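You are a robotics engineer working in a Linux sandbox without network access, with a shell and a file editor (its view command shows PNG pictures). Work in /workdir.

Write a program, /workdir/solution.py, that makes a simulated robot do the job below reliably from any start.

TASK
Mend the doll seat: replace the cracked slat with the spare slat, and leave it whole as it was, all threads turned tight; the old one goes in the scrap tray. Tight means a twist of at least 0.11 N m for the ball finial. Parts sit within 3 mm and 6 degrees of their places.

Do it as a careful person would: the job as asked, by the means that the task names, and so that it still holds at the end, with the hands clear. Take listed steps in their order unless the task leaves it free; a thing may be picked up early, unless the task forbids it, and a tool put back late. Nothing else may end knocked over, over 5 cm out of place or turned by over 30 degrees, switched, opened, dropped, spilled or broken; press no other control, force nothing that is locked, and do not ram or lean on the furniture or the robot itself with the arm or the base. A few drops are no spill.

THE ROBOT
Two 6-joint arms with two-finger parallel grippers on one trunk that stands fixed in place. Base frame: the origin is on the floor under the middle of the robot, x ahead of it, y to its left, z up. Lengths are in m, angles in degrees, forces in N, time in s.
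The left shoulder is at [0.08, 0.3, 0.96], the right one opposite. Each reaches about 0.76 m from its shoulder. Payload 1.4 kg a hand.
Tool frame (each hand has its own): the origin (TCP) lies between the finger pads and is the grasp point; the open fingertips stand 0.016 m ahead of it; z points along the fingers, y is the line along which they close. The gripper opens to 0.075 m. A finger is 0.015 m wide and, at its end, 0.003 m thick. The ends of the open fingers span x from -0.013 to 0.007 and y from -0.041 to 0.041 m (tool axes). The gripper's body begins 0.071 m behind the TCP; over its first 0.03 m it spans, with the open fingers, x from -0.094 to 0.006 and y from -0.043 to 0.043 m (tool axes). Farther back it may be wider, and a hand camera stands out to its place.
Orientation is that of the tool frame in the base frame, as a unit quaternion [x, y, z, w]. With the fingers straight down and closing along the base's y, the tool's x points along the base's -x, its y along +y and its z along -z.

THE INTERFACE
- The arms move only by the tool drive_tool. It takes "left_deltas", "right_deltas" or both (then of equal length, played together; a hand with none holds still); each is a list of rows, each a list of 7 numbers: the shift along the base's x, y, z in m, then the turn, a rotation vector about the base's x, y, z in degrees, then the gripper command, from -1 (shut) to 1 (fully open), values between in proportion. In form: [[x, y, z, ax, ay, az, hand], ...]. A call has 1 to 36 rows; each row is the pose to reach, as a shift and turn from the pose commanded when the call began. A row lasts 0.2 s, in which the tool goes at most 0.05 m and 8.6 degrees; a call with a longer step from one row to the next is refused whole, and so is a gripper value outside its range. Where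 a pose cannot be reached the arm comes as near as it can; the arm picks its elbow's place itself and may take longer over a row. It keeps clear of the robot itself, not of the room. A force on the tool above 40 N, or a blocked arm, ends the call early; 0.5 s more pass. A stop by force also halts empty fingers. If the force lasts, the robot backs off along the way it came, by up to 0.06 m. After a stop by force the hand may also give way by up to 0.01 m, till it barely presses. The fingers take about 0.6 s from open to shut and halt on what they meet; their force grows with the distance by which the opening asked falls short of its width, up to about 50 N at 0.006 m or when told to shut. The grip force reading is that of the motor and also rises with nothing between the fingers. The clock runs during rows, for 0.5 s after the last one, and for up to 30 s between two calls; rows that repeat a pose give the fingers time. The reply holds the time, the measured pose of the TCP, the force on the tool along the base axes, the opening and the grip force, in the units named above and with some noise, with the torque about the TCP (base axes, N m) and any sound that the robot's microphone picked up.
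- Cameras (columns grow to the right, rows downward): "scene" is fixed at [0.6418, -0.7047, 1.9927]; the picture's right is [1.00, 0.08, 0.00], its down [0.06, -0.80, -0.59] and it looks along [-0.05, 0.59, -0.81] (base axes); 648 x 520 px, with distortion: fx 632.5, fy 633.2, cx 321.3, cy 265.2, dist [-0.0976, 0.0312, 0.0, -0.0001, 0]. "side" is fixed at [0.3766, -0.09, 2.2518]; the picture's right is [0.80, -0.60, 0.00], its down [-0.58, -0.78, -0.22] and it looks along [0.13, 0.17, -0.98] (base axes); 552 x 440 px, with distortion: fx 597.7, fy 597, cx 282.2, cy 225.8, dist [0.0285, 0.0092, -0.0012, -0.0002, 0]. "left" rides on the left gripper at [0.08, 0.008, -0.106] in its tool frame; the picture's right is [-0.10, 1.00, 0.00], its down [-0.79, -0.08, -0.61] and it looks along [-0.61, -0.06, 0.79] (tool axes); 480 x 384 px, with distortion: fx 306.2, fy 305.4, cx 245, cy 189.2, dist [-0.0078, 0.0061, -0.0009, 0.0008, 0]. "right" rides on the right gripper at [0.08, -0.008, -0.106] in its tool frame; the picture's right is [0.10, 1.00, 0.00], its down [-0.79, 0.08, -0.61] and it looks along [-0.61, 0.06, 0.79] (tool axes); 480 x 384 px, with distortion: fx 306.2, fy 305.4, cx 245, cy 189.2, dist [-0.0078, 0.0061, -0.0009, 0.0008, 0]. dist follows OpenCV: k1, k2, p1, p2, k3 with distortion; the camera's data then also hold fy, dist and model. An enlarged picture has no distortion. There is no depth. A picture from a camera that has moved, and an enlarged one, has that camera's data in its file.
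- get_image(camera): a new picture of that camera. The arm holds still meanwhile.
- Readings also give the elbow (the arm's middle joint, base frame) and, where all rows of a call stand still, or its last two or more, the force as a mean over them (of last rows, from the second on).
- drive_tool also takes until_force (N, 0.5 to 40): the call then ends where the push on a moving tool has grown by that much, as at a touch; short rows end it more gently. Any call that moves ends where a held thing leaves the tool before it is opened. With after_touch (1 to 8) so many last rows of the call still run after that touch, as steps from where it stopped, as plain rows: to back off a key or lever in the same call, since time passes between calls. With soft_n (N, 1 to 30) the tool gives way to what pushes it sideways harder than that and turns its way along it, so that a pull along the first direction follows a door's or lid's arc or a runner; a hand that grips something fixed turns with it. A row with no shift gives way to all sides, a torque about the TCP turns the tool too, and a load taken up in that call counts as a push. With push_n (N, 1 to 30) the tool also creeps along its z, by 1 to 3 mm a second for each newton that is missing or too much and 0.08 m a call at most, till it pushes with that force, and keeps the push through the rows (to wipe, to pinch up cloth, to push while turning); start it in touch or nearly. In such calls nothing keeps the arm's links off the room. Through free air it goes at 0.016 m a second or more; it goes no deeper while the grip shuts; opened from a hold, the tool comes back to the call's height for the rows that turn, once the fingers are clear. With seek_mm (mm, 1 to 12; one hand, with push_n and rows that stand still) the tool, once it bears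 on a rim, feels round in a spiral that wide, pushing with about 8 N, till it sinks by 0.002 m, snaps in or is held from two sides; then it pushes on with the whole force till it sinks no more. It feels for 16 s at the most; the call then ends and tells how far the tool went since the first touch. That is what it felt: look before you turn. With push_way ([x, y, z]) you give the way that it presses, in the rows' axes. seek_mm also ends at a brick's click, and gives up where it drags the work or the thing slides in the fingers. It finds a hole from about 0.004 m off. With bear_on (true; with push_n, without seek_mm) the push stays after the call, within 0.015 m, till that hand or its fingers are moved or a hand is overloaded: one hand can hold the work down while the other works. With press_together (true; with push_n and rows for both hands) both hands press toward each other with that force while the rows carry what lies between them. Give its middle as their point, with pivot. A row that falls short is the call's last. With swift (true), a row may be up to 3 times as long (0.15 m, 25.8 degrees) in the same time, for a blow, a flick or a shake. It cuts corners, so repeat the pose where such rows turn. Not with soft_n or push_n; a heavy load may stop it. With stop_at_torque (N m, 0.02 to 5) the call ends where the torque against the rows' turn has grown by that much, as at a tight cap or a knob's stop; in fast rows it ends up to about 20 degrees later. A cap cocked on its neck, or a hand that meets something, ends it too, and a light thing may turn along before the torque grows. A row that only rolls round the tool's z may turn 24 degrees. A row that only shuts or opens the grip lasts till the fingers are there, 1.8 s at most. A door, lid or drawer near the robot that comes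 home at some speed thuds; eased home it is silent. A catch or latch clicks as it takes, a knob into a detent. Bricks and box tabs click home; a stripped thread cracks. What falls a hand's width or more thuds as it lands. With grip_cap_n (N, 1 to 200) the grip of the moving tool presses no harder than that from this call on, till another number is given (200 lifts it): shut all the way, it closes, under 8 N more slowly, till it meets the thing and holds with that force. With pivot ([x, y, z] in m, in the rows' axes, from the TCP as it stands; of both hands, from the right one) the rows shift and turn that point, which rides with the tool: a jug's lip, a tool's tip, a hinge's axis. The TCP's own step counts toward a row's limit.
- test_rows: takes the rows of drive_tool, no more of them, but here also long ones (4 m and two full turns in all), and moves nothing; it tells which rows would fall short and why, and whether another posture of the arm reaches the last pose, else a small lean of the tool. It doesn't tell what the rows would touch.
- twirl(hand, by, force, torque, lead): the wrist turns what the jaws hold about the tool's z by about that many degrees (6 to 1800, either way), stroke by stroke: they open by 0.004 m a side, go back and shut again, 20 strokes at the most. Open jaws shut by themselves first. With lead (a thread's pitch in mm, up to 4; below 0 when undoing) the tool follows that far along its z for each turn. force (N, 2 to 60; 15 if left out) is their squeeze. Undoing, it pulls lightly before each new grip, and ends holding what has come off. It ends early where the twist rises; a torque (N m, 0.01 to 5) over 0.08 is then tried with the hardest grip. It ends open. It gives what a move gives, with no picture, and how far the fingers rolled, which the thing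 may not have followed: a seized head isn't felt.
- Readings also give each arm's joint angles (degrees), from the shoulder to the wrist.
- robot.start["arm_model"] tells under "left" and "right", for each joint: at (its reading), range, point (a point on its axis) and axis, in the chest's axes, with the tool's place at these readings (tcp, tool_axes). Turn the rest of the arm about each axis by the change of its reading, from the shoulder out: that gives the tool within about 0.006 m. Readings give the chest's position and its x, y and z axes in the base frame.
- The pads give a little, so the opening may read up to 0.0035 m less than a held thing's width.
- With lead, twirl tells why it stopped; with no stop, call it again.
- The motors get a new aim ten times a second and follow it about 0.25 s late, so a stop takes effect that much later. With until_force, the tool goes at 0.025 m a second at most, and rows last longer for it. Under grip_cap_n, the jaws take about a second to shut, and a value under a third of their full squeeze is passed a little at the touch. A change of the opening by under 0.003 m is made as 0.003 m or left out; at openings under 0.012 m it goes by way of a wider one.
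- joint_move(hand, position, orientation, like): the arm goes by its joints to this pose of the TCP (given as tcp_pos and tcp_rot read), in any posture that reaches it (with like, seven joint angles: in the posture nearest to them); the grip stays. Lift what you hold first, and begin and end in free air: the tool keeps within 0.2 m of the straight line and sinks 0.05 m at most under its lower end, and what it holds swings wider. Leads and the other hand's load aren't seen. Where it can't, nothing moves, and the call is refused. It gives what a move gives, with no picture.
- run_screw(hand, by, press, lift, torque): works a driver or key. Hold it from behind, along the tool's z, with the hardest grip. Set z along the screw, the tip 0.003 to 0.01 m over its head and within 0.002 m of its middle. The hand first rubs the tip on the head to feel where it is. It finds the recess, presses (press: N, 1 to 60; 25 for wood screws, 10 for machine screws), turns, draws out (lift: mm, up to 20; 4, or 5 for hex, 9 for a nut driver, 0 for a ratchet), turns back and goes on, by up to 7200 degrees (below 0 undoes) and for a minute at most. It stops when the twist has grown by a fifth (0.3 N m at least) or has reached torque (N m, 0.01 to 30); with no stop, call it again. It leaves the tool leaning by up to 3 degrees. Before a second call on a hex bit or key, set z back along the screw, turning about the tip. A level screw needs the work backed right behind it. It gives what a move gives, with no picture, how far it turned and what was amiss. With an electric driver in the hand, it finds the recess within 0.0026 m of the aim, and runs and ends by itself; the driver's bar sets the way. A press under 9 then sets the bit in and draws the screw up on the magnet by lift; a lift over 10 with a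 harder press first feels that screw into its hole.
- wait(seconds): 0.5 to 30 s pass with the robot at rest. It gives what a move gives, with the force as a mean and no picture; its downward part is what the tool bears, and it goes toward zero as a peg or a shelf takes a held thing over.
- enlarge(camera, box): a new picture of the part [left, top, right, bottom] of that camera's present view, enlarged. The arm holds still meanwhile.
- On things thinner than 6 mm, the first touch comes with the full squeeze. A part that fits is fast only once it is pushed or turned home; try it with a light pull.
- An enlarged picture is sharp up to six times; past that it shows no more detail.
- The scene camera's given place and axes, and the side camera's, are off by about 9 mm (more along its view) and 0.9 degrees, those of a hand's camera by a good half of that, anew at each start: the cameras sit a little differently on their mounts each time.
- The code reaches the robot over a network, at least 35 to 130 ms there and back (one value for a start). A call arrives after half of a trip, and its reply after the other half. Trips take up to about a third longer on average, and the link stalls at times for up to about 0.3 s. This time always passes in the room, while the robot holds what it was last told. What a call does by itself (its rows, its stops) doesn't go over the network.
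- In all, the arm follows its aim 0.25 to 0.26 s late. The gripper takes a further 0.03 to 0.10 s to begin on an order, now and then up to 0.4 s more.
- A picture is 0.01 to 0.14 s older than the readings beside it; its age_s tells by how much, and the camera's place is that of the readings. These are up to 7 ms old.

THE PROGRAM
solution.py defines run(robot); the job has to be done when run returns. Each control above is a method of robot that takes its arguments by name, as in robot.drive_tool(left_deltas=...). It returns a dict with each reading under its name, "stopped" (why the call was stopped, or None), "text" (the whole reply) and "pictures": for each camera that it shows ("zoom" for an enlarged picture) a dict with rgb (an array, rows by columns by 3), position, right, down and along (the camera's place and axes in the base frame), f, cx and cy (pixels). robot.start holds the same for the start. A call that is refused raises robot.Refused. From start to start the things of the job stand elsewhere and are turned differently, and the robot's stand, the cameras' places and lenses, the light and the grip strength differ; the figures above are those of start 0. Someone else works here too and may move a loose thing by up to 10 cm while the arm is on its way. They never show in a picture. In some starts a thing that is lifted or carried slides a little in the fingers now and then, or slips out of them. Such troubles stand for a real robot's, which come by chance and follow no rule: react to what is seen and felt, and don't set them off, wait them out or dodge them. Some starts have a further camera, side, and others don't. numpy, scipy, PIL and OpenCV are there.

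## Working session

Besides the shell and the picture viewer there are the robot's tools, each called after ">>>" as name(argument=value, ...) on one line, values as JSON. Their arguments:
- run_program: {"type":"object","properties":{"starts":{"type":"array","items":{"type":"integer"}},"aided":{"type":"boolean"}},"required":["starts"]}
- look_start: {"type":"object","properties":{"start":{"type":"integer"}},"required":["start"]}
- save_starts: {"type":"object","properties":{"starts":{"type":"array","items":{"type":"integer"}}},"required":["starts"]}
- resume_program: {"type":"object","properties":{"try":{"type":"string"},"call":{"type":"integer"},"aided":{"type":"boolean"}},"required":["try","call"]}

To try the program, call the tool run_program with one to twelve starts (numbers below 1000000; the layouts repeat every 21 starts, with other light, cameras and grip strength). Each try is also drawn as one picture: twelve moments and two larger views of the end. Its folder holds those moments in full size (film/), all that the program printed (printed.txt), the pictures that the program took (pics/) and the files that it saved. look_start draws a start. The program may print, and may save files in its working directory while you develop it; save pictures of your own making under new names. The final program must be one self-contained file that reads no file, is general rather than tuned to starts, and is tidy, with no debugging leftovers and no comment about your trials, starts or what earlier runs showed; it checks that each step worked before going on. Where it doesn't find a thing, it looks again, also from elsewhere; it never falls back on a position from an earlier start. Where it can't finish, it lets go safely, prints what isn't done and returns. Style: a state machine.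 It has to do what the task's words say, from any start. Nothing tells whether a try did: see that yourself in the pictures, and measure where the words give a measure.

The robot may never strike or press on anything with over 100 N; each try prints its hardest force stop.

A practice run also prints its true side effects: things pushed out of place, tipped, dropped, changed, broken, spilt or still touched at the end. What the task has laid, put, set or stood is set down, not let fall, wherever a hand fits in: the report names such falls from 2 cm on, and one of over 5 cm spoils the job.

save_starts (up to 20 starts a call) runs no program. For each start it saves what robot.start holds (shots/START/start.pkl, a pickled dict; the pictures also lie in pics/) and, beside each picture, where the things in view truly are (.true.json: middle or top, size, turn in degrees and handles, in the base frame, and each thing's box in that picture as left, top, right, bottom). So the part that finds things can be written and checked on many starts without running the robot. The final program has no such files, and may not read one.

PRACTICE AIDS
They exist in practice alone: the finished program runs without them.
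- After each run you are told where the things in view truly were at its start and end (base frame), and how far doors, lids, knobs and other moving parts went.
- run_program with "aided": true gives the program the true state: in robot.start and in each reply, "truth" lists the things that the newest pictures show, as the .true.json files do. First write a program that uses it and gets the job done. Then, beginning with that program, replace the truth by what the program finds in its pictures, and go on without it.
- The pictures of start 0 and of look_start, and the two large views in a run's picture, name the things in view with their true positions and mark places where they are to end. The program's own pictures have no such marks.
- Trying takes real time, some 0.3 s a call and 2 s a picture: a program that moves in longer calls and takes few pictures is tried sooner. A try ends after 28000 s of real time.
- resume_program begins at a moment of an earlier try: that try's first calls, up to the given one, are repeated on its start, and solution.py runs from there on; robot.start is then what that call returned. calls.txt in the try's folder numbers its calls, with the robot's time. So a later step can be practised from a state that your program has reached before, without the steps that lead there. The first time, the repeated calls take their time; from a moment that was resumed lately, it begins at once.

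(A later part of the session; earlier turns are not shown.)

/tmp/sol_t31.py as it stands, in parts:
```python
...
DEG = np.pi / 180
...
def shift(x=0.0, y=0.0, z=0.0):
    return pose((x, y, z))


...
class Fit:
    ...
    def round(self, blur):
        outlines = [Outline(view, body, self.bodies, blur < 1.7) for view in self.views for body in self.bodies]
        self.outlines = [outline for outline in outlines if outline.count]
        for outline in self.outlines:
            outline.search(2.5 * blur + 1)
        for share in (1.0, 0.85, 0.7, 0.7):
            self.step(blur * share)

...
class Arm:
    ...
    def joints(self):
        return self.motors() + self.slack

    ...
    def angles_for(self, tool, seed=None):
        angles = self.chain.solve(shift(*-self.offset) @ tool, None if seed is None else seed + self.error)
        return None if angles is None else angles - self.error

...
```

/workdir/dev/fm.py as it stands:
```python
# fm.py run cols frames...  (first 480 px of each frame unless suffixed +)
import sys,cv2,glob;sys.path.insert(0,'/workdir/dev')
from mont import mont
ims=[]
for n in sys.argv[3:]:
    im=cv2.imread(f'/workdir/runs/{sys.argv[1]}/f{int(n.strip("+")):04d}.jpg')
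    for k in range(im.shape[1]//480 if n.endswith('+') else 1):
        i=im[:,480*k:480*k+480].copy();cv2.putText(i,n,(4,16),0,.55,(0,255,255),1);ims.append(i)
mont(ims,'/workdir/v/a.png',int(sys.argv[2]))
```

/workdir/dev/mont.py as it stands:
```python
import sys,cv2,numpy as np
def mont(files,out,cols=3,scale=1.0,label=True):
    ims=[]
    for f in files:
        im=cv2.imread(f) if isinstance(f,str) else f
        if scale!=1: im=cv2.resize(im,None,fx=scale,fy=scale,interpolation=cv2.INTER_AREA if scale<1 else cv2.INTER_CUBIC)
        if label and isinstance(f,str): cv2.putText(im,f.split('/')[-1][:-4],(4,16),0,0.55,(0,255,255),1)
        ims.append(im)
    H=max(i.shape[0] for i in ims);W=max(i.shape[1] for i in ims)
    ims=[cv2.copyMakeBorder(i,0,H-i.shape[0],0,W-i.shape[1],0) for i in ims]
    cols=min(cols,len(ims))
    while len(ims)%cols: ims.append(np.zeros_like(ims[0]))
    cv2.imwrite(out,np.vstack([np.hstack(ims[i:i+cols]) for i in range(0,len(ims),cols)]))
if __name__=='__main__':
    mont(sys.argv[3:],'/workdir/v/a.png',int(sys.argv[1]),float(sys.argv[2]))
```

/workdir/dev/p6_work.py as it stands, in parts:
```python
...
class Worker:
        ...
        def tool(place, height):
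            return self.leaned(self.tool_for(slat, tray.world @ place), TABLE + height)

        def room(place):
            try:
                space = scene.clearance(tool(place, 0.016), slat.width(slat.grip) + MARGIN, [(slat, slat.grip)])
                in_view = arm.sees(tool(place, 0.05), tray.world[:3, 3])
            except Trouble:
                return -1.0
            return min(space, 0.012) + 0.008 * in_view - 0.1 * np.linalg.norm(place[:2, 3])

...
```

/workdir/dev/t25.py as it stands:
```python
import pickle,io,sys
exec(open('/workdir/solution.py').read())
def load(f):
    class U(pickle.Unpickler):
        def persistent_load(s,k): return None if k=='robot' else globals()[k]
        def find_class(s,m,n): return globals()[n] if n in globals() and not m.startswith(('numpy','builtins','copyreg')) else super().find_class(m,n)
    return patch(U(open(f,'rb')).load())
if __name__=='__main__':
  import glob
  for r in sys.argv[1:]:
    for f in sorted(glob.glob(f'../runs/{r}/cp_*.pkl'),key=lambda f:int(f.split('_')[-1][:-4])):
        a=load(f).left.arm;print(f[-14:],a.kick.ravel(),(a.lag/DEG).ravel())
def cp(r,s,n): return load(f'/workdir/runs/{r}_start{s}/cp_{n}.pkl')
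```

```bash
cd /workdir/runs; f(){ cut -c1-230 | sed 's/\[ *[-0-9. ]*\] seat/seat/' | grep -v "sink"; }; echo == 39; sed -n '/## cp.*hand_over/,$p' 063_start39/log.txt | cut -c1-230 | head -24; echo == 40; sed -n '/## cp.*hand_over/,$p' 063_start40/log.txt | cut -c1-230| head -24; echo == 38; sed -n '/## cp.*fetch left finial/,$p' 063_start38/log.txt | f | head -40
```

```text
== 39
## cp 448 hand_over cracked slat t=873.3
      look#453 [-0.2 -0.  -0.5 -2.1  1.2 -0.3] seat [377. 138.] 19 cracke:168/179
      look#457 [-0.8  0.5 -0.3 -2.7 -0.2 -0.8] seat [377. 138.] 19 cracke:28/28
      look#459 [-2.8 -2.9  1.4  2.4 -2.3 -4.2] seat [377. 138.] 19 cracke:43/46
      look#461 [ -7.6  -7.7   4.6  10.9  -9.4 -11.3] seat [377. 138.] 19 cracke:63/67
894 align [ 4.24  3.19  2.05  4.37 -0.4  -4.14]
      look#463 [ -9.7  -7.3   5.2  12.8 -13.5 -14.3] seat [377. 138.] 19 cracke:50/53
895 align [ 3.36  0.85 -1.44  1.14 -0.85 -1.98]
      look#470 [-12.3  -6.8   7.3  14.3 -17.3 -18.4] seat [377. 138.] 19 cracke:51/66
903 align [ 4.07  4.1   3.28  2.35 -0.71 -0.57]
      look#472 [-16.5  -7.4   8.1  18.  -22.6 -22.6] seat [377. 138.] 19 cracke:40/50
905 align [ 2.41  0.02 -3.85  1.84 -0.2  -1.53]
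      look#479 [-20.3  -7.5   9.9  20.4 -26.9 -26.4] seat [377. 138.] 19 cracke:32/36
912 align [ 1.63  1.14 -4.13  1.34 -0.74  0.01]
      look#481 [-24.1  -8.1  12.4  23.2 -31.1 -31.4] seat [377. 138.] 19 cracke:38/43
913 align [ 2.99  3.49 -1.59  1.6  -0.85 -0.17]
TROUBLE 913.0 hand_over Trouble('the right arm cannot reach [0.5  0.01 1.1 ]') ['hand_over', 'take_over', 'align', 'plan']
## cp 481 recover  t=913.0
## cp 486 hand_over cracked slat t=926.2
TROUBLE 926.2 hand_over Trouble('the hands find no way to pass the cracked slat') ['hand_over', 'meeting']
## cp 486 recover  t=926.2
## cp 491 hand_over cracked slat t=935.6
TROUBLE 935.6 hand_over Trouble('the hands find no way to pass the cracked slat') ['hand_over', 'meeting']
## cp 491 recover  t=935.6
== 40
## cp 518 hand_over cracked slat t=914.1
      look#523 [-0.9 -0.4  0.2 -1.1 -1.5  0.3] seat [506. 375.] 8 cracke:180/181
      look#527 [-0.   1.1  1.8 -2.  -0.2  0.2] seat [506. 375.] 8 cracke:23/23
      look#529 [ 0.4  1.3  1.7 -2.6  0.3  1. ] seat [506. 375.] 8 cracke:32/33
      look#531 [ 1.   0.4  2.4 -1.3 -2.  -0.6] seat [506. 375.] 8 cracke:68/69
934 align [ 6.41  4.56 -0.54  1.19  1.42 -4.22]
      look#533 [ 1.1  1.   3.7 -0.8 -2.9 -3.1] seat [506. 375.] 8 cracke:59/69
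935 align [ 5.54  1.19  7.92  2.66 -0.59 -0.64]
      look#535 [ 3.3  1.   4.1 -2.8 -0.9 -1.4] seat [506. 375.] 8 cracke:62/67
937 align [ 0.69 -2.29 -1.53 -2.5  -0.65  0.16]
      look#537 [ 5.4  0.9  5.6 -2.4  0.4 -3.6] seat [506. 375.] 8 cracke:49/63
938 align [ 1.62  1.57 10.88  2.9   0.64 -1.11]
      look#539 [ 7.2  0.3  5.8 -3.8  2.4 -1.5] seat [506. 375.] 8 cracke:63/66
940 align [-1.45 -1.27 -3.37 -3.47 -0.57  0.4 ]
      look#541 [ 7.1  0.1  5.6 -3.3  2.6 -1.4] seat [506. 375.] 8 cracke:61/61
941 align [ 1.5  -0.73 -1.57  0.58  0.39  0.44]
      look#543 [ 6.5  0.3  5.2 -3.8  2.2 -0.3] seat [506. 375.] 8 cracke:30/33
TROUBLE 945.1 hand_over Trouble('the left arm cannot reach [0.48 0.21 1.1 ]') ['hand_over', 'withdraw', 'leaned']
## cp 544 recover  t=945.1
TROUBLE 946.7 recover Trouble('the left arm cannot reach [0.48 0.21 1.1 ]') ['recover', 'withdraw', 'leaned']
## cp 545 recover  t=946.7
TROUBLE 948.1 recover Trouble('the left arm cannot reach [0.48 0.21 1.1 ]') ['recover', 'withdraw', 'leaned']
## cp 546 recover  t=948.1
TROUBLE 949.6 recover Trouble('the left arm cannot reach [0.48 0.21 1.1 ]') ['recover', 'withdraw', 'leaned']
== 38
## cp 1073 fetch left finial t=1600.6
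1601 fetch by left [  2.75  -1.89  25.34  25.32  -7.87 143.6 ]
      look#1078 seat [496. 337.] -68 seat:19/20 stand:98/98 middle:25/25 topsla:10/10 toprai:17/17 rightf:15/16 spares:30/30
      look#1080 seat [495. 337.] -66 seat:72/82 stand:191/192 rightf:23/23 leftfi:19/31
1612 align [-0.13  2.72 -2.77  0.6  -0.87 -0.02]
      look#1082 seat [495. 337.] -66 seat:60/64 stand:127/128 rightf:27/27 leftfi:25/36
1616 align [-0.74  3.5   1.8   0.38 -0.42 -0.09]
      look#1089 seat [496. 337.] -66 seat:47/57 stand:131/132 rightf:22/22 leftfi:23/30
1625 align [ 2.2   3.5   0.86 -0.64 -0.8  -0.08]
      look#1096 seat [499. 338.] -67 seat:46/53 stand:156/156 rightf:21/22 leftfi:26/33
1633 align [ 0.49  2.17  0.09 -1.66 -0.43  0.15]
      look#1103 seat [499. 337.] -67 seat:37/46 stand:79/80 rightf:21/21 leftfi:28/36
1640 align [-3.14  0.53 -0.16 -2.49 -0.52 -0.19]
      look#1105 seat [498. 338.] -67 seat:47/52 stand:80/81 rightf:21/21 leftfi:28/37
1642 align [-4.52  0.56 -2.59 -0.56  0.88  0.26]
      look#1112 seat [499. 337.] -67 seat:33/35 stand:165/166 rightf:14/14 leftfi:22/34
1650 align [ 2.76  0.04 -0.66 -0.85 -0.61 -0.08]
      look#1119 seat [499. 338.] -67 seat:32/39 stand:82/84 rightf:21/21 leftfi:20/33
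1658 align [ 1.64 -0.74 -0.54 -0.96  0.28 -0.03]
      look#1126 seat [499. 338.] -67 seat:39/43 stand:80/81 rightf:19/19 leftfi:17/34
1666 align [-0.98  0.05 -0.94 -0.6   0.76 -0.11]
      look#1133 seat [500. 338.] -67 seat:38/43 stand:80/81 rightf:22/22 leftfi:23/35
1675 align [-0.12 -0.62 -1.01 -0.67  0.6   0.21]
TROUBLE 1678.4 fetch Missing('the left finial is not between the fingers') ['fetch', 'take', 'close_on', 'clasp']
## cp 1134 recover  t=1678.4
## cp 1142 search left finial t=1693.2
## cp 1195 shots t=1780.9
      truth ('ball fi', 247, 459, 741, 45.0, 90) ('cracked', 661, 24, 728, -47.0, 90)
1781 find left finial 61 62 5 [233. 477. 739.] 71 -43
## cp 1195 fetch left finial t=1780.9
## cp 1211 views t=1836.1
1836 find left finial 85 91 3 [233. 478. 741.] 88 -20
      truth ('ball fi', 341, 457, 744, -28.0, 0) ('ball fi', 247, 459, 741, 45.0, 90)
TROUBLE 1836.1 fetch Trouble('the left finial is out of reach') ['fetch']
## cp 1211 recover  t=1836.1
## cp 1219 fetch left finial t=1879.8
TROUBLE 1879.8 fetch Trouble('the left finial is out of reach') ['fetch']
## cp 1219 recover  t=1879.8
## cp 1227 fetch left finial t=1892.7
TROUBLE 1892.7 fetch Trouble('the left finial is out of reach') ['fetch']
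```

```bash
cd /workdir/dev; python3 fm.py 063_start39 3 453 457 459 461 463 470 472 479 481; grep -n "place\|down \[" -A1 ../runs/063_start38/log.txt | grep -v look | head -8 | cut -c1-200
```

```text
133:447 place [ 90.    60.     9.     0.12  -0.08 -97.09]
--
143:468 down [ 0.36  1.16  5.01 -0.43  1.   -0.45]
144-      truth ('ball fi', 342, 454, 745, -28.0, 2) ('ball fi', 524, 261, 916, -75.0, 0)
--
233:740 place [ 90.     0.     9.     0.16   0.   -42.95]
--
245:768 down [ 2.97  1.36  0.27 -1.14  2.31  0.62]
```

View /workdir/v/a.png

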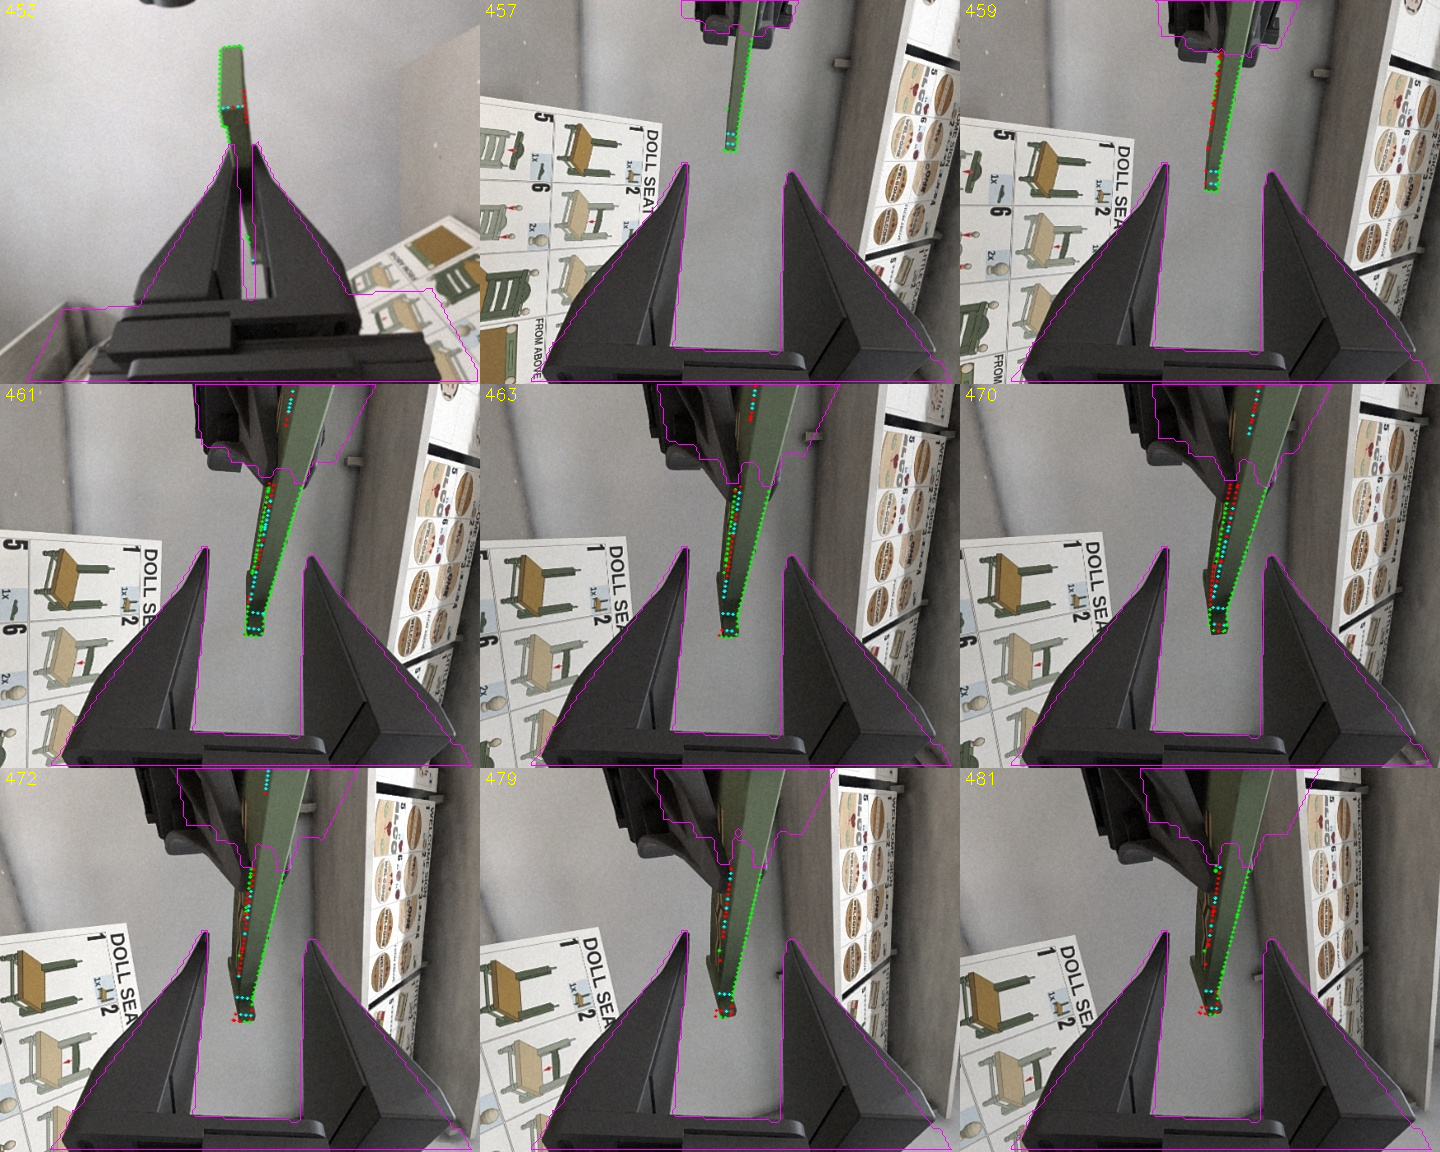

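```bash
cd /workdir/dev; python3 fm.py 063_start38 3 1078 1080 1082 1089 1103 1133; sed -n 234,250p ../runs/063_start38/log.txt | cut -c1-200; cat > t60.py <<'E'
exec(open('t25.py').read().replace('__main__','x'))
j=cp('063',40,544);a=j.left.arm
print((a.joints()/DEG).round(),(a.chain.limits/DEG).round().T,a.room(a.tool),a.tool.round(2))
for d in(.02,.04,.06): print(d,(a.angles_for(a.tool@shift(z=-d),a.joints())/DEG).round(),a.room(a.tool@shift(z=-d)))
E
python3 t60.py
```

```text
      look#382 [-0.5 -0.2  0.4  3.1 -1.4 -0.2] seat [494. 330.] -66 seat:32/48 stand:96/97 cracke:17/24 middle:20/20 topsla:9/9 toprai:21/21 rightf:16/18 leftfi:24/24
      look#384 [-0.6 -0.2  0.2  3.4 -1.3 -0.2] seat [492. 331.] -66 seat:60/68 stand:175/175 rightf:4/4 leftfi:21/22 spares:52/52
      look#386 [-0.6 -0.2  0.2  3.4 -1.2 -0.2] seat [492. 331.] -66 seat:59/68 stand:316/317 rightf:5/5 leftfi:88/98 spares:60/60
      look#388 [-0.6 -0.3  0.2  3.4 -1.4 -0.1] seat [494. 331.] -66 seat:50/59 stand:184/185 rightf:9/9 leftfi:18/19 spares:45/45
755 align [-4.6  -1.89 -1.71  0.34  0.18 -0.47]
      look#395 [-0.7 -0.3  0.2  3.4 -1.5 -0.1] seat [494. 331.] -66 seat:51/57 stand:173/175 rightf:6/6 leftfi:19/20 spares:44/44
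762 align [-1.92 -0.48 -1.41  0.69 -0.44 -0.54]
764 sink 5.0 of 4.2
765 sink 3.6 of 4.2
767 sink 0.3 of 4.2
      look#400 [-0.7 -0.3  0.2  3.3 -1.5 -0.1] seat [494. 331.] -66 seat:39/48 stand:160/161 rightf:11/12 leftfi:23/23 spares:49/50
768 down [ 2.97  1.36  0.27 -1.14  2.31  0.62]
      truth ('ball fi', 341, 456, 744, -28.0, 0) ('ball fi', 297, 412, 745, 20.0, 1)
      look#403 [-0.7 -0.2  0.2  3.4 -1.5 -0.1] seat [493. 331.] -66 seat:63/74 stand:185/185 rightf:21/22 leftfi:31/33 spares:46/48
## cp 403 remove top rail t=771.7
      look#407 [-0.9 -0.3  0.2  3.3 -1.9 -0.4] seat [493. 330.] -66 seat:58/62 tray:38/44 toprai:48/50
      look#409 [-0.8 -0.2  0.3  3.4 -1.4 -0.1] seat [493. 329.] -66 seat:119/122 tray:31/35 toprai:67/69
[ -2.  25. 102. -38.  13.  91.] [[-148.  -88.    2.  -88.    2. -118.]
 [ 173.  118.  175.   88.  178.  118.]] 10.695738077212456 [[-0.97  0.01  0.25  0.49]
 [-0.25 -0.   -0.97  0.16]
 [-0.01 -1.    0.    1.1 ]
 [ 0.    0.    0.    1.  ]]
0.02 [ -5.  25. 104. -39.  10.  91.] 8.099659753443042
0.04 [ -8.  24. 104. -40.   7.  92.] 5.468282358845788
0.06 [-10.  24. 105. -43.   5.  94.] 2.814209219813774
```

View /workdir/v/a.png

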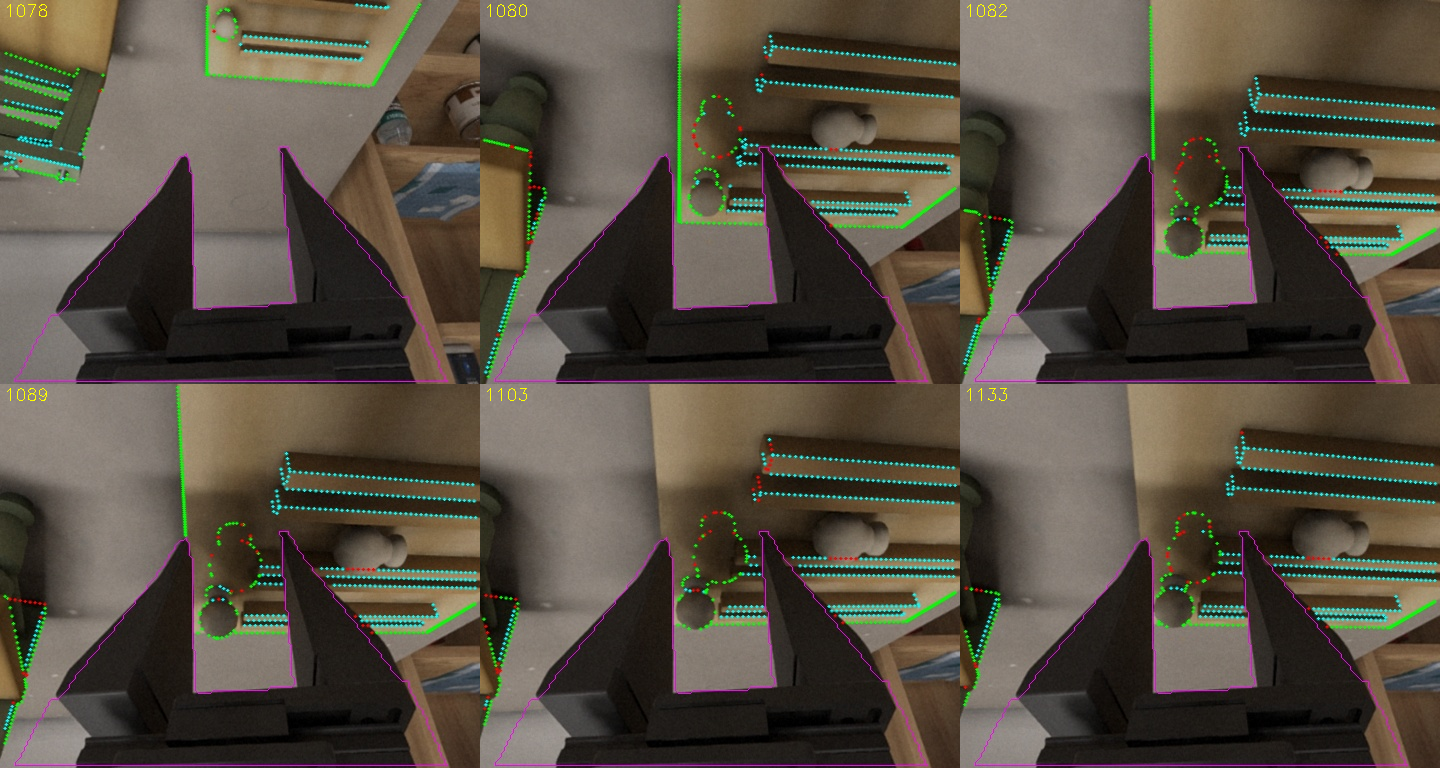

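```bash
cd /workdir/runs/063_start38; awk '/## cp/{print} /leftfi/{match($0,/leftfi:[0-9]+\/[0-9]+/);printf "%s %s; ", $1, substr($0,RSTART+7,RLENGTH-7)}' log.txt | sed -n '/cp 403/,$p' | cut -c1-260 | head -30
```

```text
look#382 24/24; look#384 21/22; look#386 88/98; look#388 18/19; look#395 19/20; look#400 23/23; look#403 31/33; ## cp 403 remove top rail t=771.7
## cp 421 park top rail t=796.5
look#426 10/10; ## cp 440 remove top slat t=820.6
## cp 460 park top slat t=849.4
look#465 15/16; ## cp 480 remove middle slat t=877.6
## cp 496 park middle slat t=903.3
look#501 11/14; look#503 19/19; look#506 23/24; look#508 12/13; look#514 14/15; look#517 25/25; ## cp 517 remove cracked slat t=932.3
## cp 535 hand_over cracked slat t=961.4
## cp 557 scrap cracked slat t=996.6
## cp 574 fetch spare slat t=1050.0
look#581 13/14; look#587 10/11; look#589 28/28; look#596 27/27; look#598 27/27; ## cp 602 fit spare slat t=1080.7
## cp 704 fetch middle slat t=1193.3
look#709 16/16; look#711 22/22; look#718 22/23; look#720 15/16; look#724 13/14; look#726 12/14; look#730 25/25; ## cp 730 fit middle slat t=1222.7
## cp 902 fetch top slat t=1403.8
look#907 16/16; ## cp 931 fit top slat t=1437.2
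## cp 998 fetch top rail t=1514.6
look#1003 6/6; ## cp 1022 fit top rail t=1541.4
## cp 1073 fetch left finial t=1600.6
look#1080 19/31; look#1082 25/36; look#1089 23/30; look#1096 26/33; look#1103 28/36; look#1105 28/37; look#1112 22/34; look#1119 20/33; look#1126 17/34; look#1133 23/35; ## cp 1134 recover  t=1678.4
## cp 1142 search left finial t=1693.2
## cp 1195 shots t=1780.9
## cp 1195 fetch left finial t=1780.9
## cp 1211 views t=1836.1
## cp 1211 recover  t=1836.1
## cp 1219 fetch left finial t=1879.8
## cp 1219 recover  t=1879.8
## cp 1227 fetch left finial t=1892.7
## cp 1227 recover  t=1892.7
## cp 1235 fetch left finial t=1905.4
## cp 1235 recover  t=1905.4
```

```bash
cd /workdir/runs; f(){ cut -c1-220 | sed 's/\[ *[-0-9. ]*\] seat/seat/'; }; for s in 12 11 36 43; do echo == $s; grep -B7 -A5 TROUBLE 063_start$s/log.txt | f; done; echo == 42; grep -B3 -A6 "TROUBLE.*fetch" 063_start42/log.txt | f; grep "PECK\|TROUBLE" 063_start42/log.txt | cut -c1-150
```

```text
== 12
1013 tray place [  0.     0.     0.     0.     0.   143.39] 0.019539718147289057
      look#612 seat [500. 134.] -64 seat:5/6 stand:29/29 cracke:34/36 middle:20/21 topsla:22/24 toprai:22/23 rightf:5/5
      look#614 seat [500. 132.] -65 seat:9/9 tray:84/85 cracke:31/31 topsla:0/4 toprai:0/5
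      look#617 seat [501. 131.] -66 seat:9/9 tray:175/188 cracke:111/118 topsla:0/4 toprai:0/6
1062 sink 1.9 of 26.7
      look#621 seat [501. 131.] -66 seat:2/2 tray:53/59 cracke:34/34
      truth ('cracked', 724, 14, 757, 108.0, 125)
TROUBLE 1063.2 scrap Trouble('the cracked slat is not down in the tray') ['scrap', 'lay_in_tray']
## cp 621 recover  t=1063.2
## cp 626 scrap cracked slat t=1070.8
1071 tray place [ -6.5  -18.91   0.     0.     0.   176.04] 0.0169214516697185
      look#629 seat [501. 130.] -66 seat:66/74 tray:55/60 cracke:31/35
      look#631 seat [501. 130.] -66 tray:165/181 cracke:33/35 toprai:7/10
== 11
      look#970 seat [488. 175.] -60 seat:76/80 tray:52/69 toprai:84/89
## cp 970 fetch left finial t=1421.0
1421 fetch by left [ -1.55  -4.08  24.66  18.11 -26.23  67.58]
      look#975 seat [488. 175.] -60 
      look#977 seat [488. 175.] -60 stand:174/177 leftfi:33/34
1434 align [ 2.57  7.11 -3.41  1.51 -0.66 -0.21]
   REPLY 978 left hand out of reach, approached as far as the arm can row 2 (row 2: the arm would meet the robot's body; short by 0.004 m and 1.0 degrees)
TROUBLE 1435.8 fetch Trouble("the left arm was stopped: row 2 (row 2: the arm would meet the robot's body; short by 0.004 m and 1.0 degrees)") ['fetch', 'take', 'close_on', 'align', 'move', 'go']
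## cp 979 recover  t=1435.8
## cp 987 fetch left finial t=1449.8
1450 fetch by left [  0.81  -4.86  24.18  31.13 -26.37  95.81]
      look#993 seat [488. 175.] -60 
      look#995 seat [488. 175.] -60 stand:78/79 leftfi:35/36
== 36
1897 felt -90 [-0.03  0.03  0.05  0.04  0.03 -0.06 -0.02 -0.02 -0.07]
      look#1332 seat [501. 190.] -9 seat:24/24 middle:6/6 topsla:9/9 toprai:85/85 leftfi:35/36
1903 align [ 0.49  1.14  0.44  0.11  0.09 -0.14]
1903 height 181.28 0.15 36 90
      truth ('doll se', 488, 135, 815, -9.0, 0) ('ball fi', 291, 413, 744, 63.0, 0) ('ball fi', 569, 181, 916, 70.0, 0)
1926 felt -90 [-0.02  0.01  0.1   0.1   0.19  0.16  0.15  0.13  0.1   0.09  0.13  0.12  0.14  0.2   0.19  0.16  0.08]
      look#1354 seat [506. 196.] -13 seat:23/31 middle:3/23 topsla:1/23 toprai:12/58 leftfi:21/26 spares:0/1
TROUBLE 1932.4 tighten Missing('the seat is not to be seen') ['tighten', 'screw', 'surround', 'look', 'look']
## cp 1354 recover  t=1932.4
## cp 1362 search seat t=1948.9
## cp 1415 shots t=2030.7
      truth ('cracked', 775, -172, 728, 97.0, 90)
2031 find seat 141 156 1 [523. 232. 720.] 0 -45
== 43
737 lift 21.7
      truth ('doll se', 433, 62, 815, -55.0, 0) ('ball fi', 358, 289, 744, 47.0, 0) ('ball fi', 523, 37, 937, -26.0, 1)
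## cp 378 park left finial t=739.7
   REPLY 380 left hand would fall short row 3, 4 (row 3: the arm would meet the robot's body; short by 0.011 m and 0.0 degrees; another posture of the arm reaches the last pose)
740 place [ 90.     0.     9.     0.14  -0.09 -42.82]
      look#384 seat [487.  94.] -54 seat:98/112 tray:61/63 cracke:5/10 middle:1/1 topsla:1/1 toprai:26/26 leftfi:23/24
   REPLY 385 left hand out of reach, approached as far as the arm can row 11 (row 11: the arm would meet the robot's body; short by 0.005 m and 0.0 degrees)
TROUBLE 750.9 park Trouble("the left arm was stopped: row 11 (row 11: the arm would meet the robot's body; short by 0.005 m and 0.0 degrees)") ['park', 'set_down', 'travel', 'move', 'go']
## cp 386 recover  t=750.9
## cp 391 park left finial t=758.0
   REPLY 396 left hand would fall short row 1, 2, 3, 4 (row 1: the arm would meet the robot's body; short by 0.155 m and 57.0 degrees; another posture of the arm reaches the last pose)
758 place [ 90.   -60.     9.     0.18  -0.04 -85.73]
      look#403 seat [486.  94.] -54 seat:95/114 tray:43/44 cracke:3/7 toprai:22/22 leftfi:25/26
--
      look#604 seat [489.  89.] -54 tray:139/151 cracke:59/61
      look#607 seat [489.  89.] -54 tray:208/223 cracke:196/226
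1068 sink 16.8 of 19.5
1070 sink 0.8 of 19.5
      look#612 seat [489.  89.] -54 tray:97/109 cracke:52/60
      truth ('cracked', 660, -165, 761, 115.0, 161)
   REPLY 614 right hand out of reach, approached as far as the arm can row 1 (row 1: the arm can't take that pose from this posture; short by 0.011 m and 2.0 degrees)
TROUBLE 1075.3 scrap Trouble("the right arm was stopped: row 1 (row 1: the arm can't take that pose from this posture; short by 0.011 m and 2.0 degrees)") ['scrap', 'lay_in_tray', 'move', 'go']
## cp 615 recover  t=1075.3
## cp 623 fetch spare slat t=1092.2
1092 fetch by left [-20.   0.  32.   0.   0. 180.]
      look#628 seat [487.  93.] -55 seat:48/63 stand:92/92 tray:14/17 middle:34/37 topsla:35/38 toprai:26/26 rightf:14/14 leftfi:13/13 spares:27/27
      look#630 seat [487.  93.] -55 stand:98/109 rightf:24/24 leftfi:9/9 spares:77/77
== 42
      look#574 seat [494. 285.] 36 seat:16/17 stand:66/103 leftfi:34/34 spares:35/37
   REPLY 575 stopped stopped in row 7 (left hand): the held thing left the tool; the commanded pose is now the measured one
   REPLY 575 stopped in row 7 (left hand) the held thing left the tool; the commanded pose is now the measured one
TROUBLE 1026.5 fetch Trouble('the left arm was stopped: stopped in row 7 (left hand): the held thing left the tool; the commanded pose is now the measured one') ['fetch', 'lift', 'move', 'go']
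## cp 576 recover  t=1026.5
## cp 585 search spare slat t=1043.9
## cp 638 shots t=1126.8
      truth ('cracked', 693, -89, 728, 105.0, 90)
1127 find spare slat 205 242 6 [214. 342. 741.] 1 -65
## cp 638 fetch spare slat t=1126.8
TROUBLE 1026.5 fetch Trouble('the left arm was stopped: stopped in row 7 (left hand): the held thing left the tool; the commanded pose is now the meas
1701 PECK [-3.    1.1   1.49] spot [0.11 0.93] cot 2.09 drop 0.00 next [ 1.6 -0. ]
1717 PECK [-1.68  0.04 -1.47] spot [-1.18  0.01] cot 2.12 drop 1.71 next [ 1.6 -0. ]
1733 PECK [ 0.52 -0.39  2.16] spot [ 5.29 -0.64] cot 2.21 drop 0.00 next [0.4 0.1]
1747 PECK [-3.91 -0.07  0.93] spot [-1.24 -0.22] cot 2.09 drop 0.35 next [-0.1  0.1]
1764 PECK [-1.76  0.08 -0.1 ] spot [ 0.26 -0.03] cot 2.12 drop 1.05 next [ 1.1 -0.1]
1779 PECK [-1.76  0.08 -0.28] spot [-0.11 -0.01] cot 2.12 drop 1.06 next [ 0.7 -0.1]
1796 PECK [-0.93  0.51  2.14] spot [3.69 0.25] cot 2.16 drop 0.00 next [0.5 0.1]
TROUBLE 1808.5 fit Trouble('the left finial does not go on its stud') ['fit', 'perch']
1839 PECK [-2.35  2.09  1.81] spot [1.2  1.99] cot 1.96 drop 0.00 next [ 0.8 -0. ]
1851 PECK [-2.08  0.21 -0.61] spot [-0.2   0.16] cot 1.95 drop 1.57 next [ 0.9 -0. ]
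1866 PECK [-1.7   0.03  1.2 ] spot [ 0.89 -0.05] cot 1.97 drop 0.12 next [-0.6 -0. ]
1879 PECK [-2.66 -0.54  0.5 ] spot [ 0.14 -0.62] cot 1.94 drop 0.95 next [-0.6 -0.1]
1891 PECK [-2.92 -0.72  0.83] spot [ 0.13 -0.81] cot 1.94 drop 0.74 next [-0.6 -0.1]
1908 PECK [-1.74  0.14 -1.26] spot [0.43 0.1 ] cot 1.97 drop 2.36 next [-0.7 -0.1]
2270 PECK [-0.53  2.94  1.77] spot [0.55 2.84] cot 0.61 drop 0.00 next [ 0.2 -0. ]
2283 PECK [-0.32  0.37 -1.46] spot [0.26 0.31] cot 0.61 drop 2.42 next [-0.  -0.1]
```

```bash
cd /workdir/runs; sed -n '/TROUBLE/,$p' 063_start36/log.txt | grep -v "look#\|align\|PECK\|sink" | cut -c1-200 | head -40; grep -h "felt" 063_start*/log.txt | awk '{n=NF; print}' | grep -v "felt -1[0-9][0-9] .*0.0[0-9]* *\]$" | cut -c1-170 | head -60
```

```text
TROUBLE 1932.4 tighten Missing('the seat is not to be seen') ['tighten', 'screw', 'surround', 'look', 'look']
## cp 1354 recover  t=1932.4
## cp 1362 search seat t=1948.9
## cp 1415 shots t=2030.7
      truth ('cracked', 775, -172, 728, 97.0, 90)
2031 find seat 141 156 1 [523. 232. 720.] 0 -45
## cp 1415 draw_near  t=2030.7
## cp 1415 tighten left finial t=2030.7
2047 height 180.59 -0.1 36 90
      truth ('doll se', 480, 194, 815, -45.0, 0) ('ball fi', 291, 413, 744, 63.0, 0) ('ball fi', 573, 184, 916, -18.0, 0)
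2058 idle [0.14 0.15 0.13 0.14 0.13 0.16 0.12 0.12]
2063 height 180.59 -0.1 36 90
      truth ('doll se', 480, 194, 815, -45.0, 0) ('ball fi', 291, 413, 744, 63.0, 0) ('ball fi', 573, 184, 916, -18.0, 0)
2068 felt -14 [0.23 0.24]
      truth ('doll se', 481, 197, 815, -48.0, 0) ('ball fi', 291, 413, 744, 63.0, 0) ('ball fi', 573, 184, 916, -30.0, 0)
## cp 1441 fetch right finial t=2072.2
2072 fetch by left [-0.65 -2.1  25.82  6.36 -8.61 72.64]
## cp 1462 fit right finial t=2093.8
      truth ('doll se', 481, 197, 815, -48.0, 0) ('ball fi', 476, 292, 925, 125.0, 1) ('ball fi', 573, 184, 916, -30.0, 0)
      truth ('doll se', 482, 197, 815, -47.0, 0) ('ball fi', 477, 290, 922, 125.0, 0) ('ball fi', 574, 184, 916, -30.0, 0)
2135 seen 5.63 [ 1.95 -1.33  2.55] 0.4
      truth ('doll se', 481, 198, 815, -48.0, 0) ('ball fi', 477, 291, 921, -43.0, 0) ('ball fi', 573, 184, 916, -30.0, 0)
## cp 1501 tighten right finial t=2135.4
2152 height 185.96 5.63 10 170
      truth ('doll se', 481, 198, 815, -48.0, 0) ('ball fi', 477, 291, 921, -43.0, 0) ('ball fi', 573, 184, 916, -30.0, 0)
2173 height 185.62 5.16 10 170
      truth ('doll se', 481, 198, 815, -48.0, 0) ('ball fi', 476, 291, 921, 147.0, 0) ('ball fi', 573, 184, 916, -30.0, 0)
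2188 height 185.2 4.68 10 170
      truth ('doll se', 481, 198, 815, -48.0, 0) ('ball fi', 476, 291, 920, -22.0, 0) ('ball fi', 573, 184, 916, -30.0, 0)
2204 height 184.62 4.21 10 170
      truth ('doll se', 481, 198, 815, -48.0, 0) ('ball fi', 477, 291, 920, 170.0, 0) ('ball fi', 573, 184, 916, -30.0, 0)
2219 height 184.16 3.74 10 170
      truth ('doll se', 481, 198, 815, -48.0, 0) ('ball fi', 477, 291, 920, 1.0, 0) ('ball fi', 573, 184, 916, -30.0, 0)
2236 height 183.74 3.27 10 170
      truth ('doll se', 481, 198, 815, -48.0, 0) ('ball fi', 477, 291, 919, -168.0, 0) ('ball fi', 573, 184, 916, -30.0, 0)
2251 height 183.27 2.79 10 170
      truth ('doll se', 482, 198, 815, -48.0, 0) ('ball fi', 477, 291, 919, 22.0, 0) ('ball fi', 574, 184, 916, -30.0, 0)
2267 height 182.84 2.32 10 170
      truth ('doll se', 482, 199, 815, -48.0, 0) ('ball fi', 478, 292, 918, -146.0, 0) ('ball fi', 574, 184, 916, -31.0, 0)
2283 height 182.38 1.85 10 170
1866 felt -110 [ 0.09  0.05  0.04  0.02 -0.02  0.04  0.01 -0.    0.02  0.15  0.02  0.19]
1878 felt -14 [0.35 0.38]
2278 felt -149 [ 0.06  0.04  0.05  0.03  0.07 -0.    0.03 -0.02  0.    0.03  0.03 -0.    0.01  0.13  0.18  0.2   0.22]
1907 felt -90 [ 0.01  0.02  0.01  0.07  0.05  0.03 -0.01  0.05  0.08  0.03]
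1930 felt -90 [0.04 0.01 0.03 0.02 0.05 0.01 0.02 0.05 0.02 0.01]
1953 felt -90 [0.02 0.02 0.02 0.05 0.04 0.04 0.03 0.02 0.06 0.02]
1968 felt -32 [0.07 0.07 0.15 0.23 0.24]
2335 felt -152 [-0.03 -0.03  0.03  0.02  0.01  0.02  0.   -0.02  0.02  0.01  0.03  0.12  0.15  0.17  0.18  0.14  0.21  0.19  0.25]
1823 felt -110 [-0.02  0.01  0.05 -0.01 -0.02 -0.06  0.04  0.01 -0.01  0.  ]
1874 felt -107 [ 0.01  0.02  0.03  0.01  0.01 -0.07 -0.    0.07  0.12  0.2   0.2   0.2   0.25]
2210 felt -145 [0.04 0.03 0.02 0.01 0.05 0.05 0.03 0.03 0.06 0.05 0.03 0.01 0.02 0.07 0.18 0.23]
1896 felt -14 [0.19 0.24]
2241 felt -161 [ 0.04  0.04  0.02  0.08  0.05  0.07  0.04  0.02  0.03  0.01 -0.04  0.    0.05 -0.04  0.1   0.16  0.16  0.24  0.23]
1855 felt -90 [ 0.    0.04  0.05  0.02  0.06  0.01 -0.03 -0.01 -0.05]
1876 felt -90 [-0.03  0.04  0.02  0.02  0.05 -0.07  0.   -0.02 -0.06]
1897 felt -90 [-0.03  0.03  0.05  0.04  0.03 -0.06 -0.02 -0.02 -0.07]
1926 felt -90 [-0.02  0.01  0.1   0.1   0.19  0.16  0.15  0.13  0.1   0.09  0.13  0.12  0.14  0.2   0.19  0.16  0.08]
2068 felt -14 [0.23 0.24]
2416 felt -149 [ 0.02  0.03  0.05  0.07  0.08  0.04  0.04  0.04  0.01 -0.01  0.01  0.03  0.04  0.2   0.18  0.12  0.15  0.19  0.23]
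1877 felt -82 [ 0.   -0.04  0.03  0.01  0.07  0.13  0.2   0.11  0.19  0.17  0.21  0.29]
2199 felt -153 [ 0.04  0.    0.    0.04  0.01  0.08  0.03  0.02  0.02  0.04  0.01 -0.03  0.01  0.11  0.18  0.19  0.22]
2072 felt -88 [0.09 0.05 0.04 0.03 0.03 0.13 0.19 0.17 0.14 0.08 0.21 0.17 0.16 0.24 0.2  0.3 ]
2452 felt -149 [ 0.03  0.04  0.03  0.02  0.    0.   -0.01  0.02 -0.02  0.04  0.01  0.04  0.17  0.15  0.19  0.16  0.22  0.24]
2213 felt -63 [ 0.09  0.07  0.04 -0.01  0.02  0.13  0.22  0.26]
2513 felt -170 [-0.02 -0.02 -0.02 -0.02 -0.02  0.   -0.04  0.03  0.03  0.   -0.02 -0.02  0.04  0.06 -0.    0.  ]
2553 felt -170 [ 0.    0.03 -0.01 -0.02 -0.03 -0.02 -0.   -0.01  0.03  0.04  0.02  0.07  0.11  0.2   0.2   0.16  0.19  0.14  0.19  0.15  0.2   0.16  0.17]
2568 felt -16 [0.17 0.19 0.35]
2089 felt -80 [0.05 0.02 0.03 0.06 0.05 0.06 0.08 0.07 0.08 0.08]
2111 felt -80 [0.06 0.03 0.04 0.04 0.04 0.02 0.06 0.04 0.07]
2134 felt -80 [0.02 0.01 0.06 0.05 0.03 0.05 0.06 0.05 0.09]
2156 felt -80 [0.03 0.02 0.04 0.05 0.05 0.01 0.07 0.16 0.23 0.22]
2534 felt -143 [ 0.    0.04  0.01  0.01  0.02  0.01  0.01 -0.02 -0.01  0.01  0.04  0.04  0.17  0.2   0.3 ]
```

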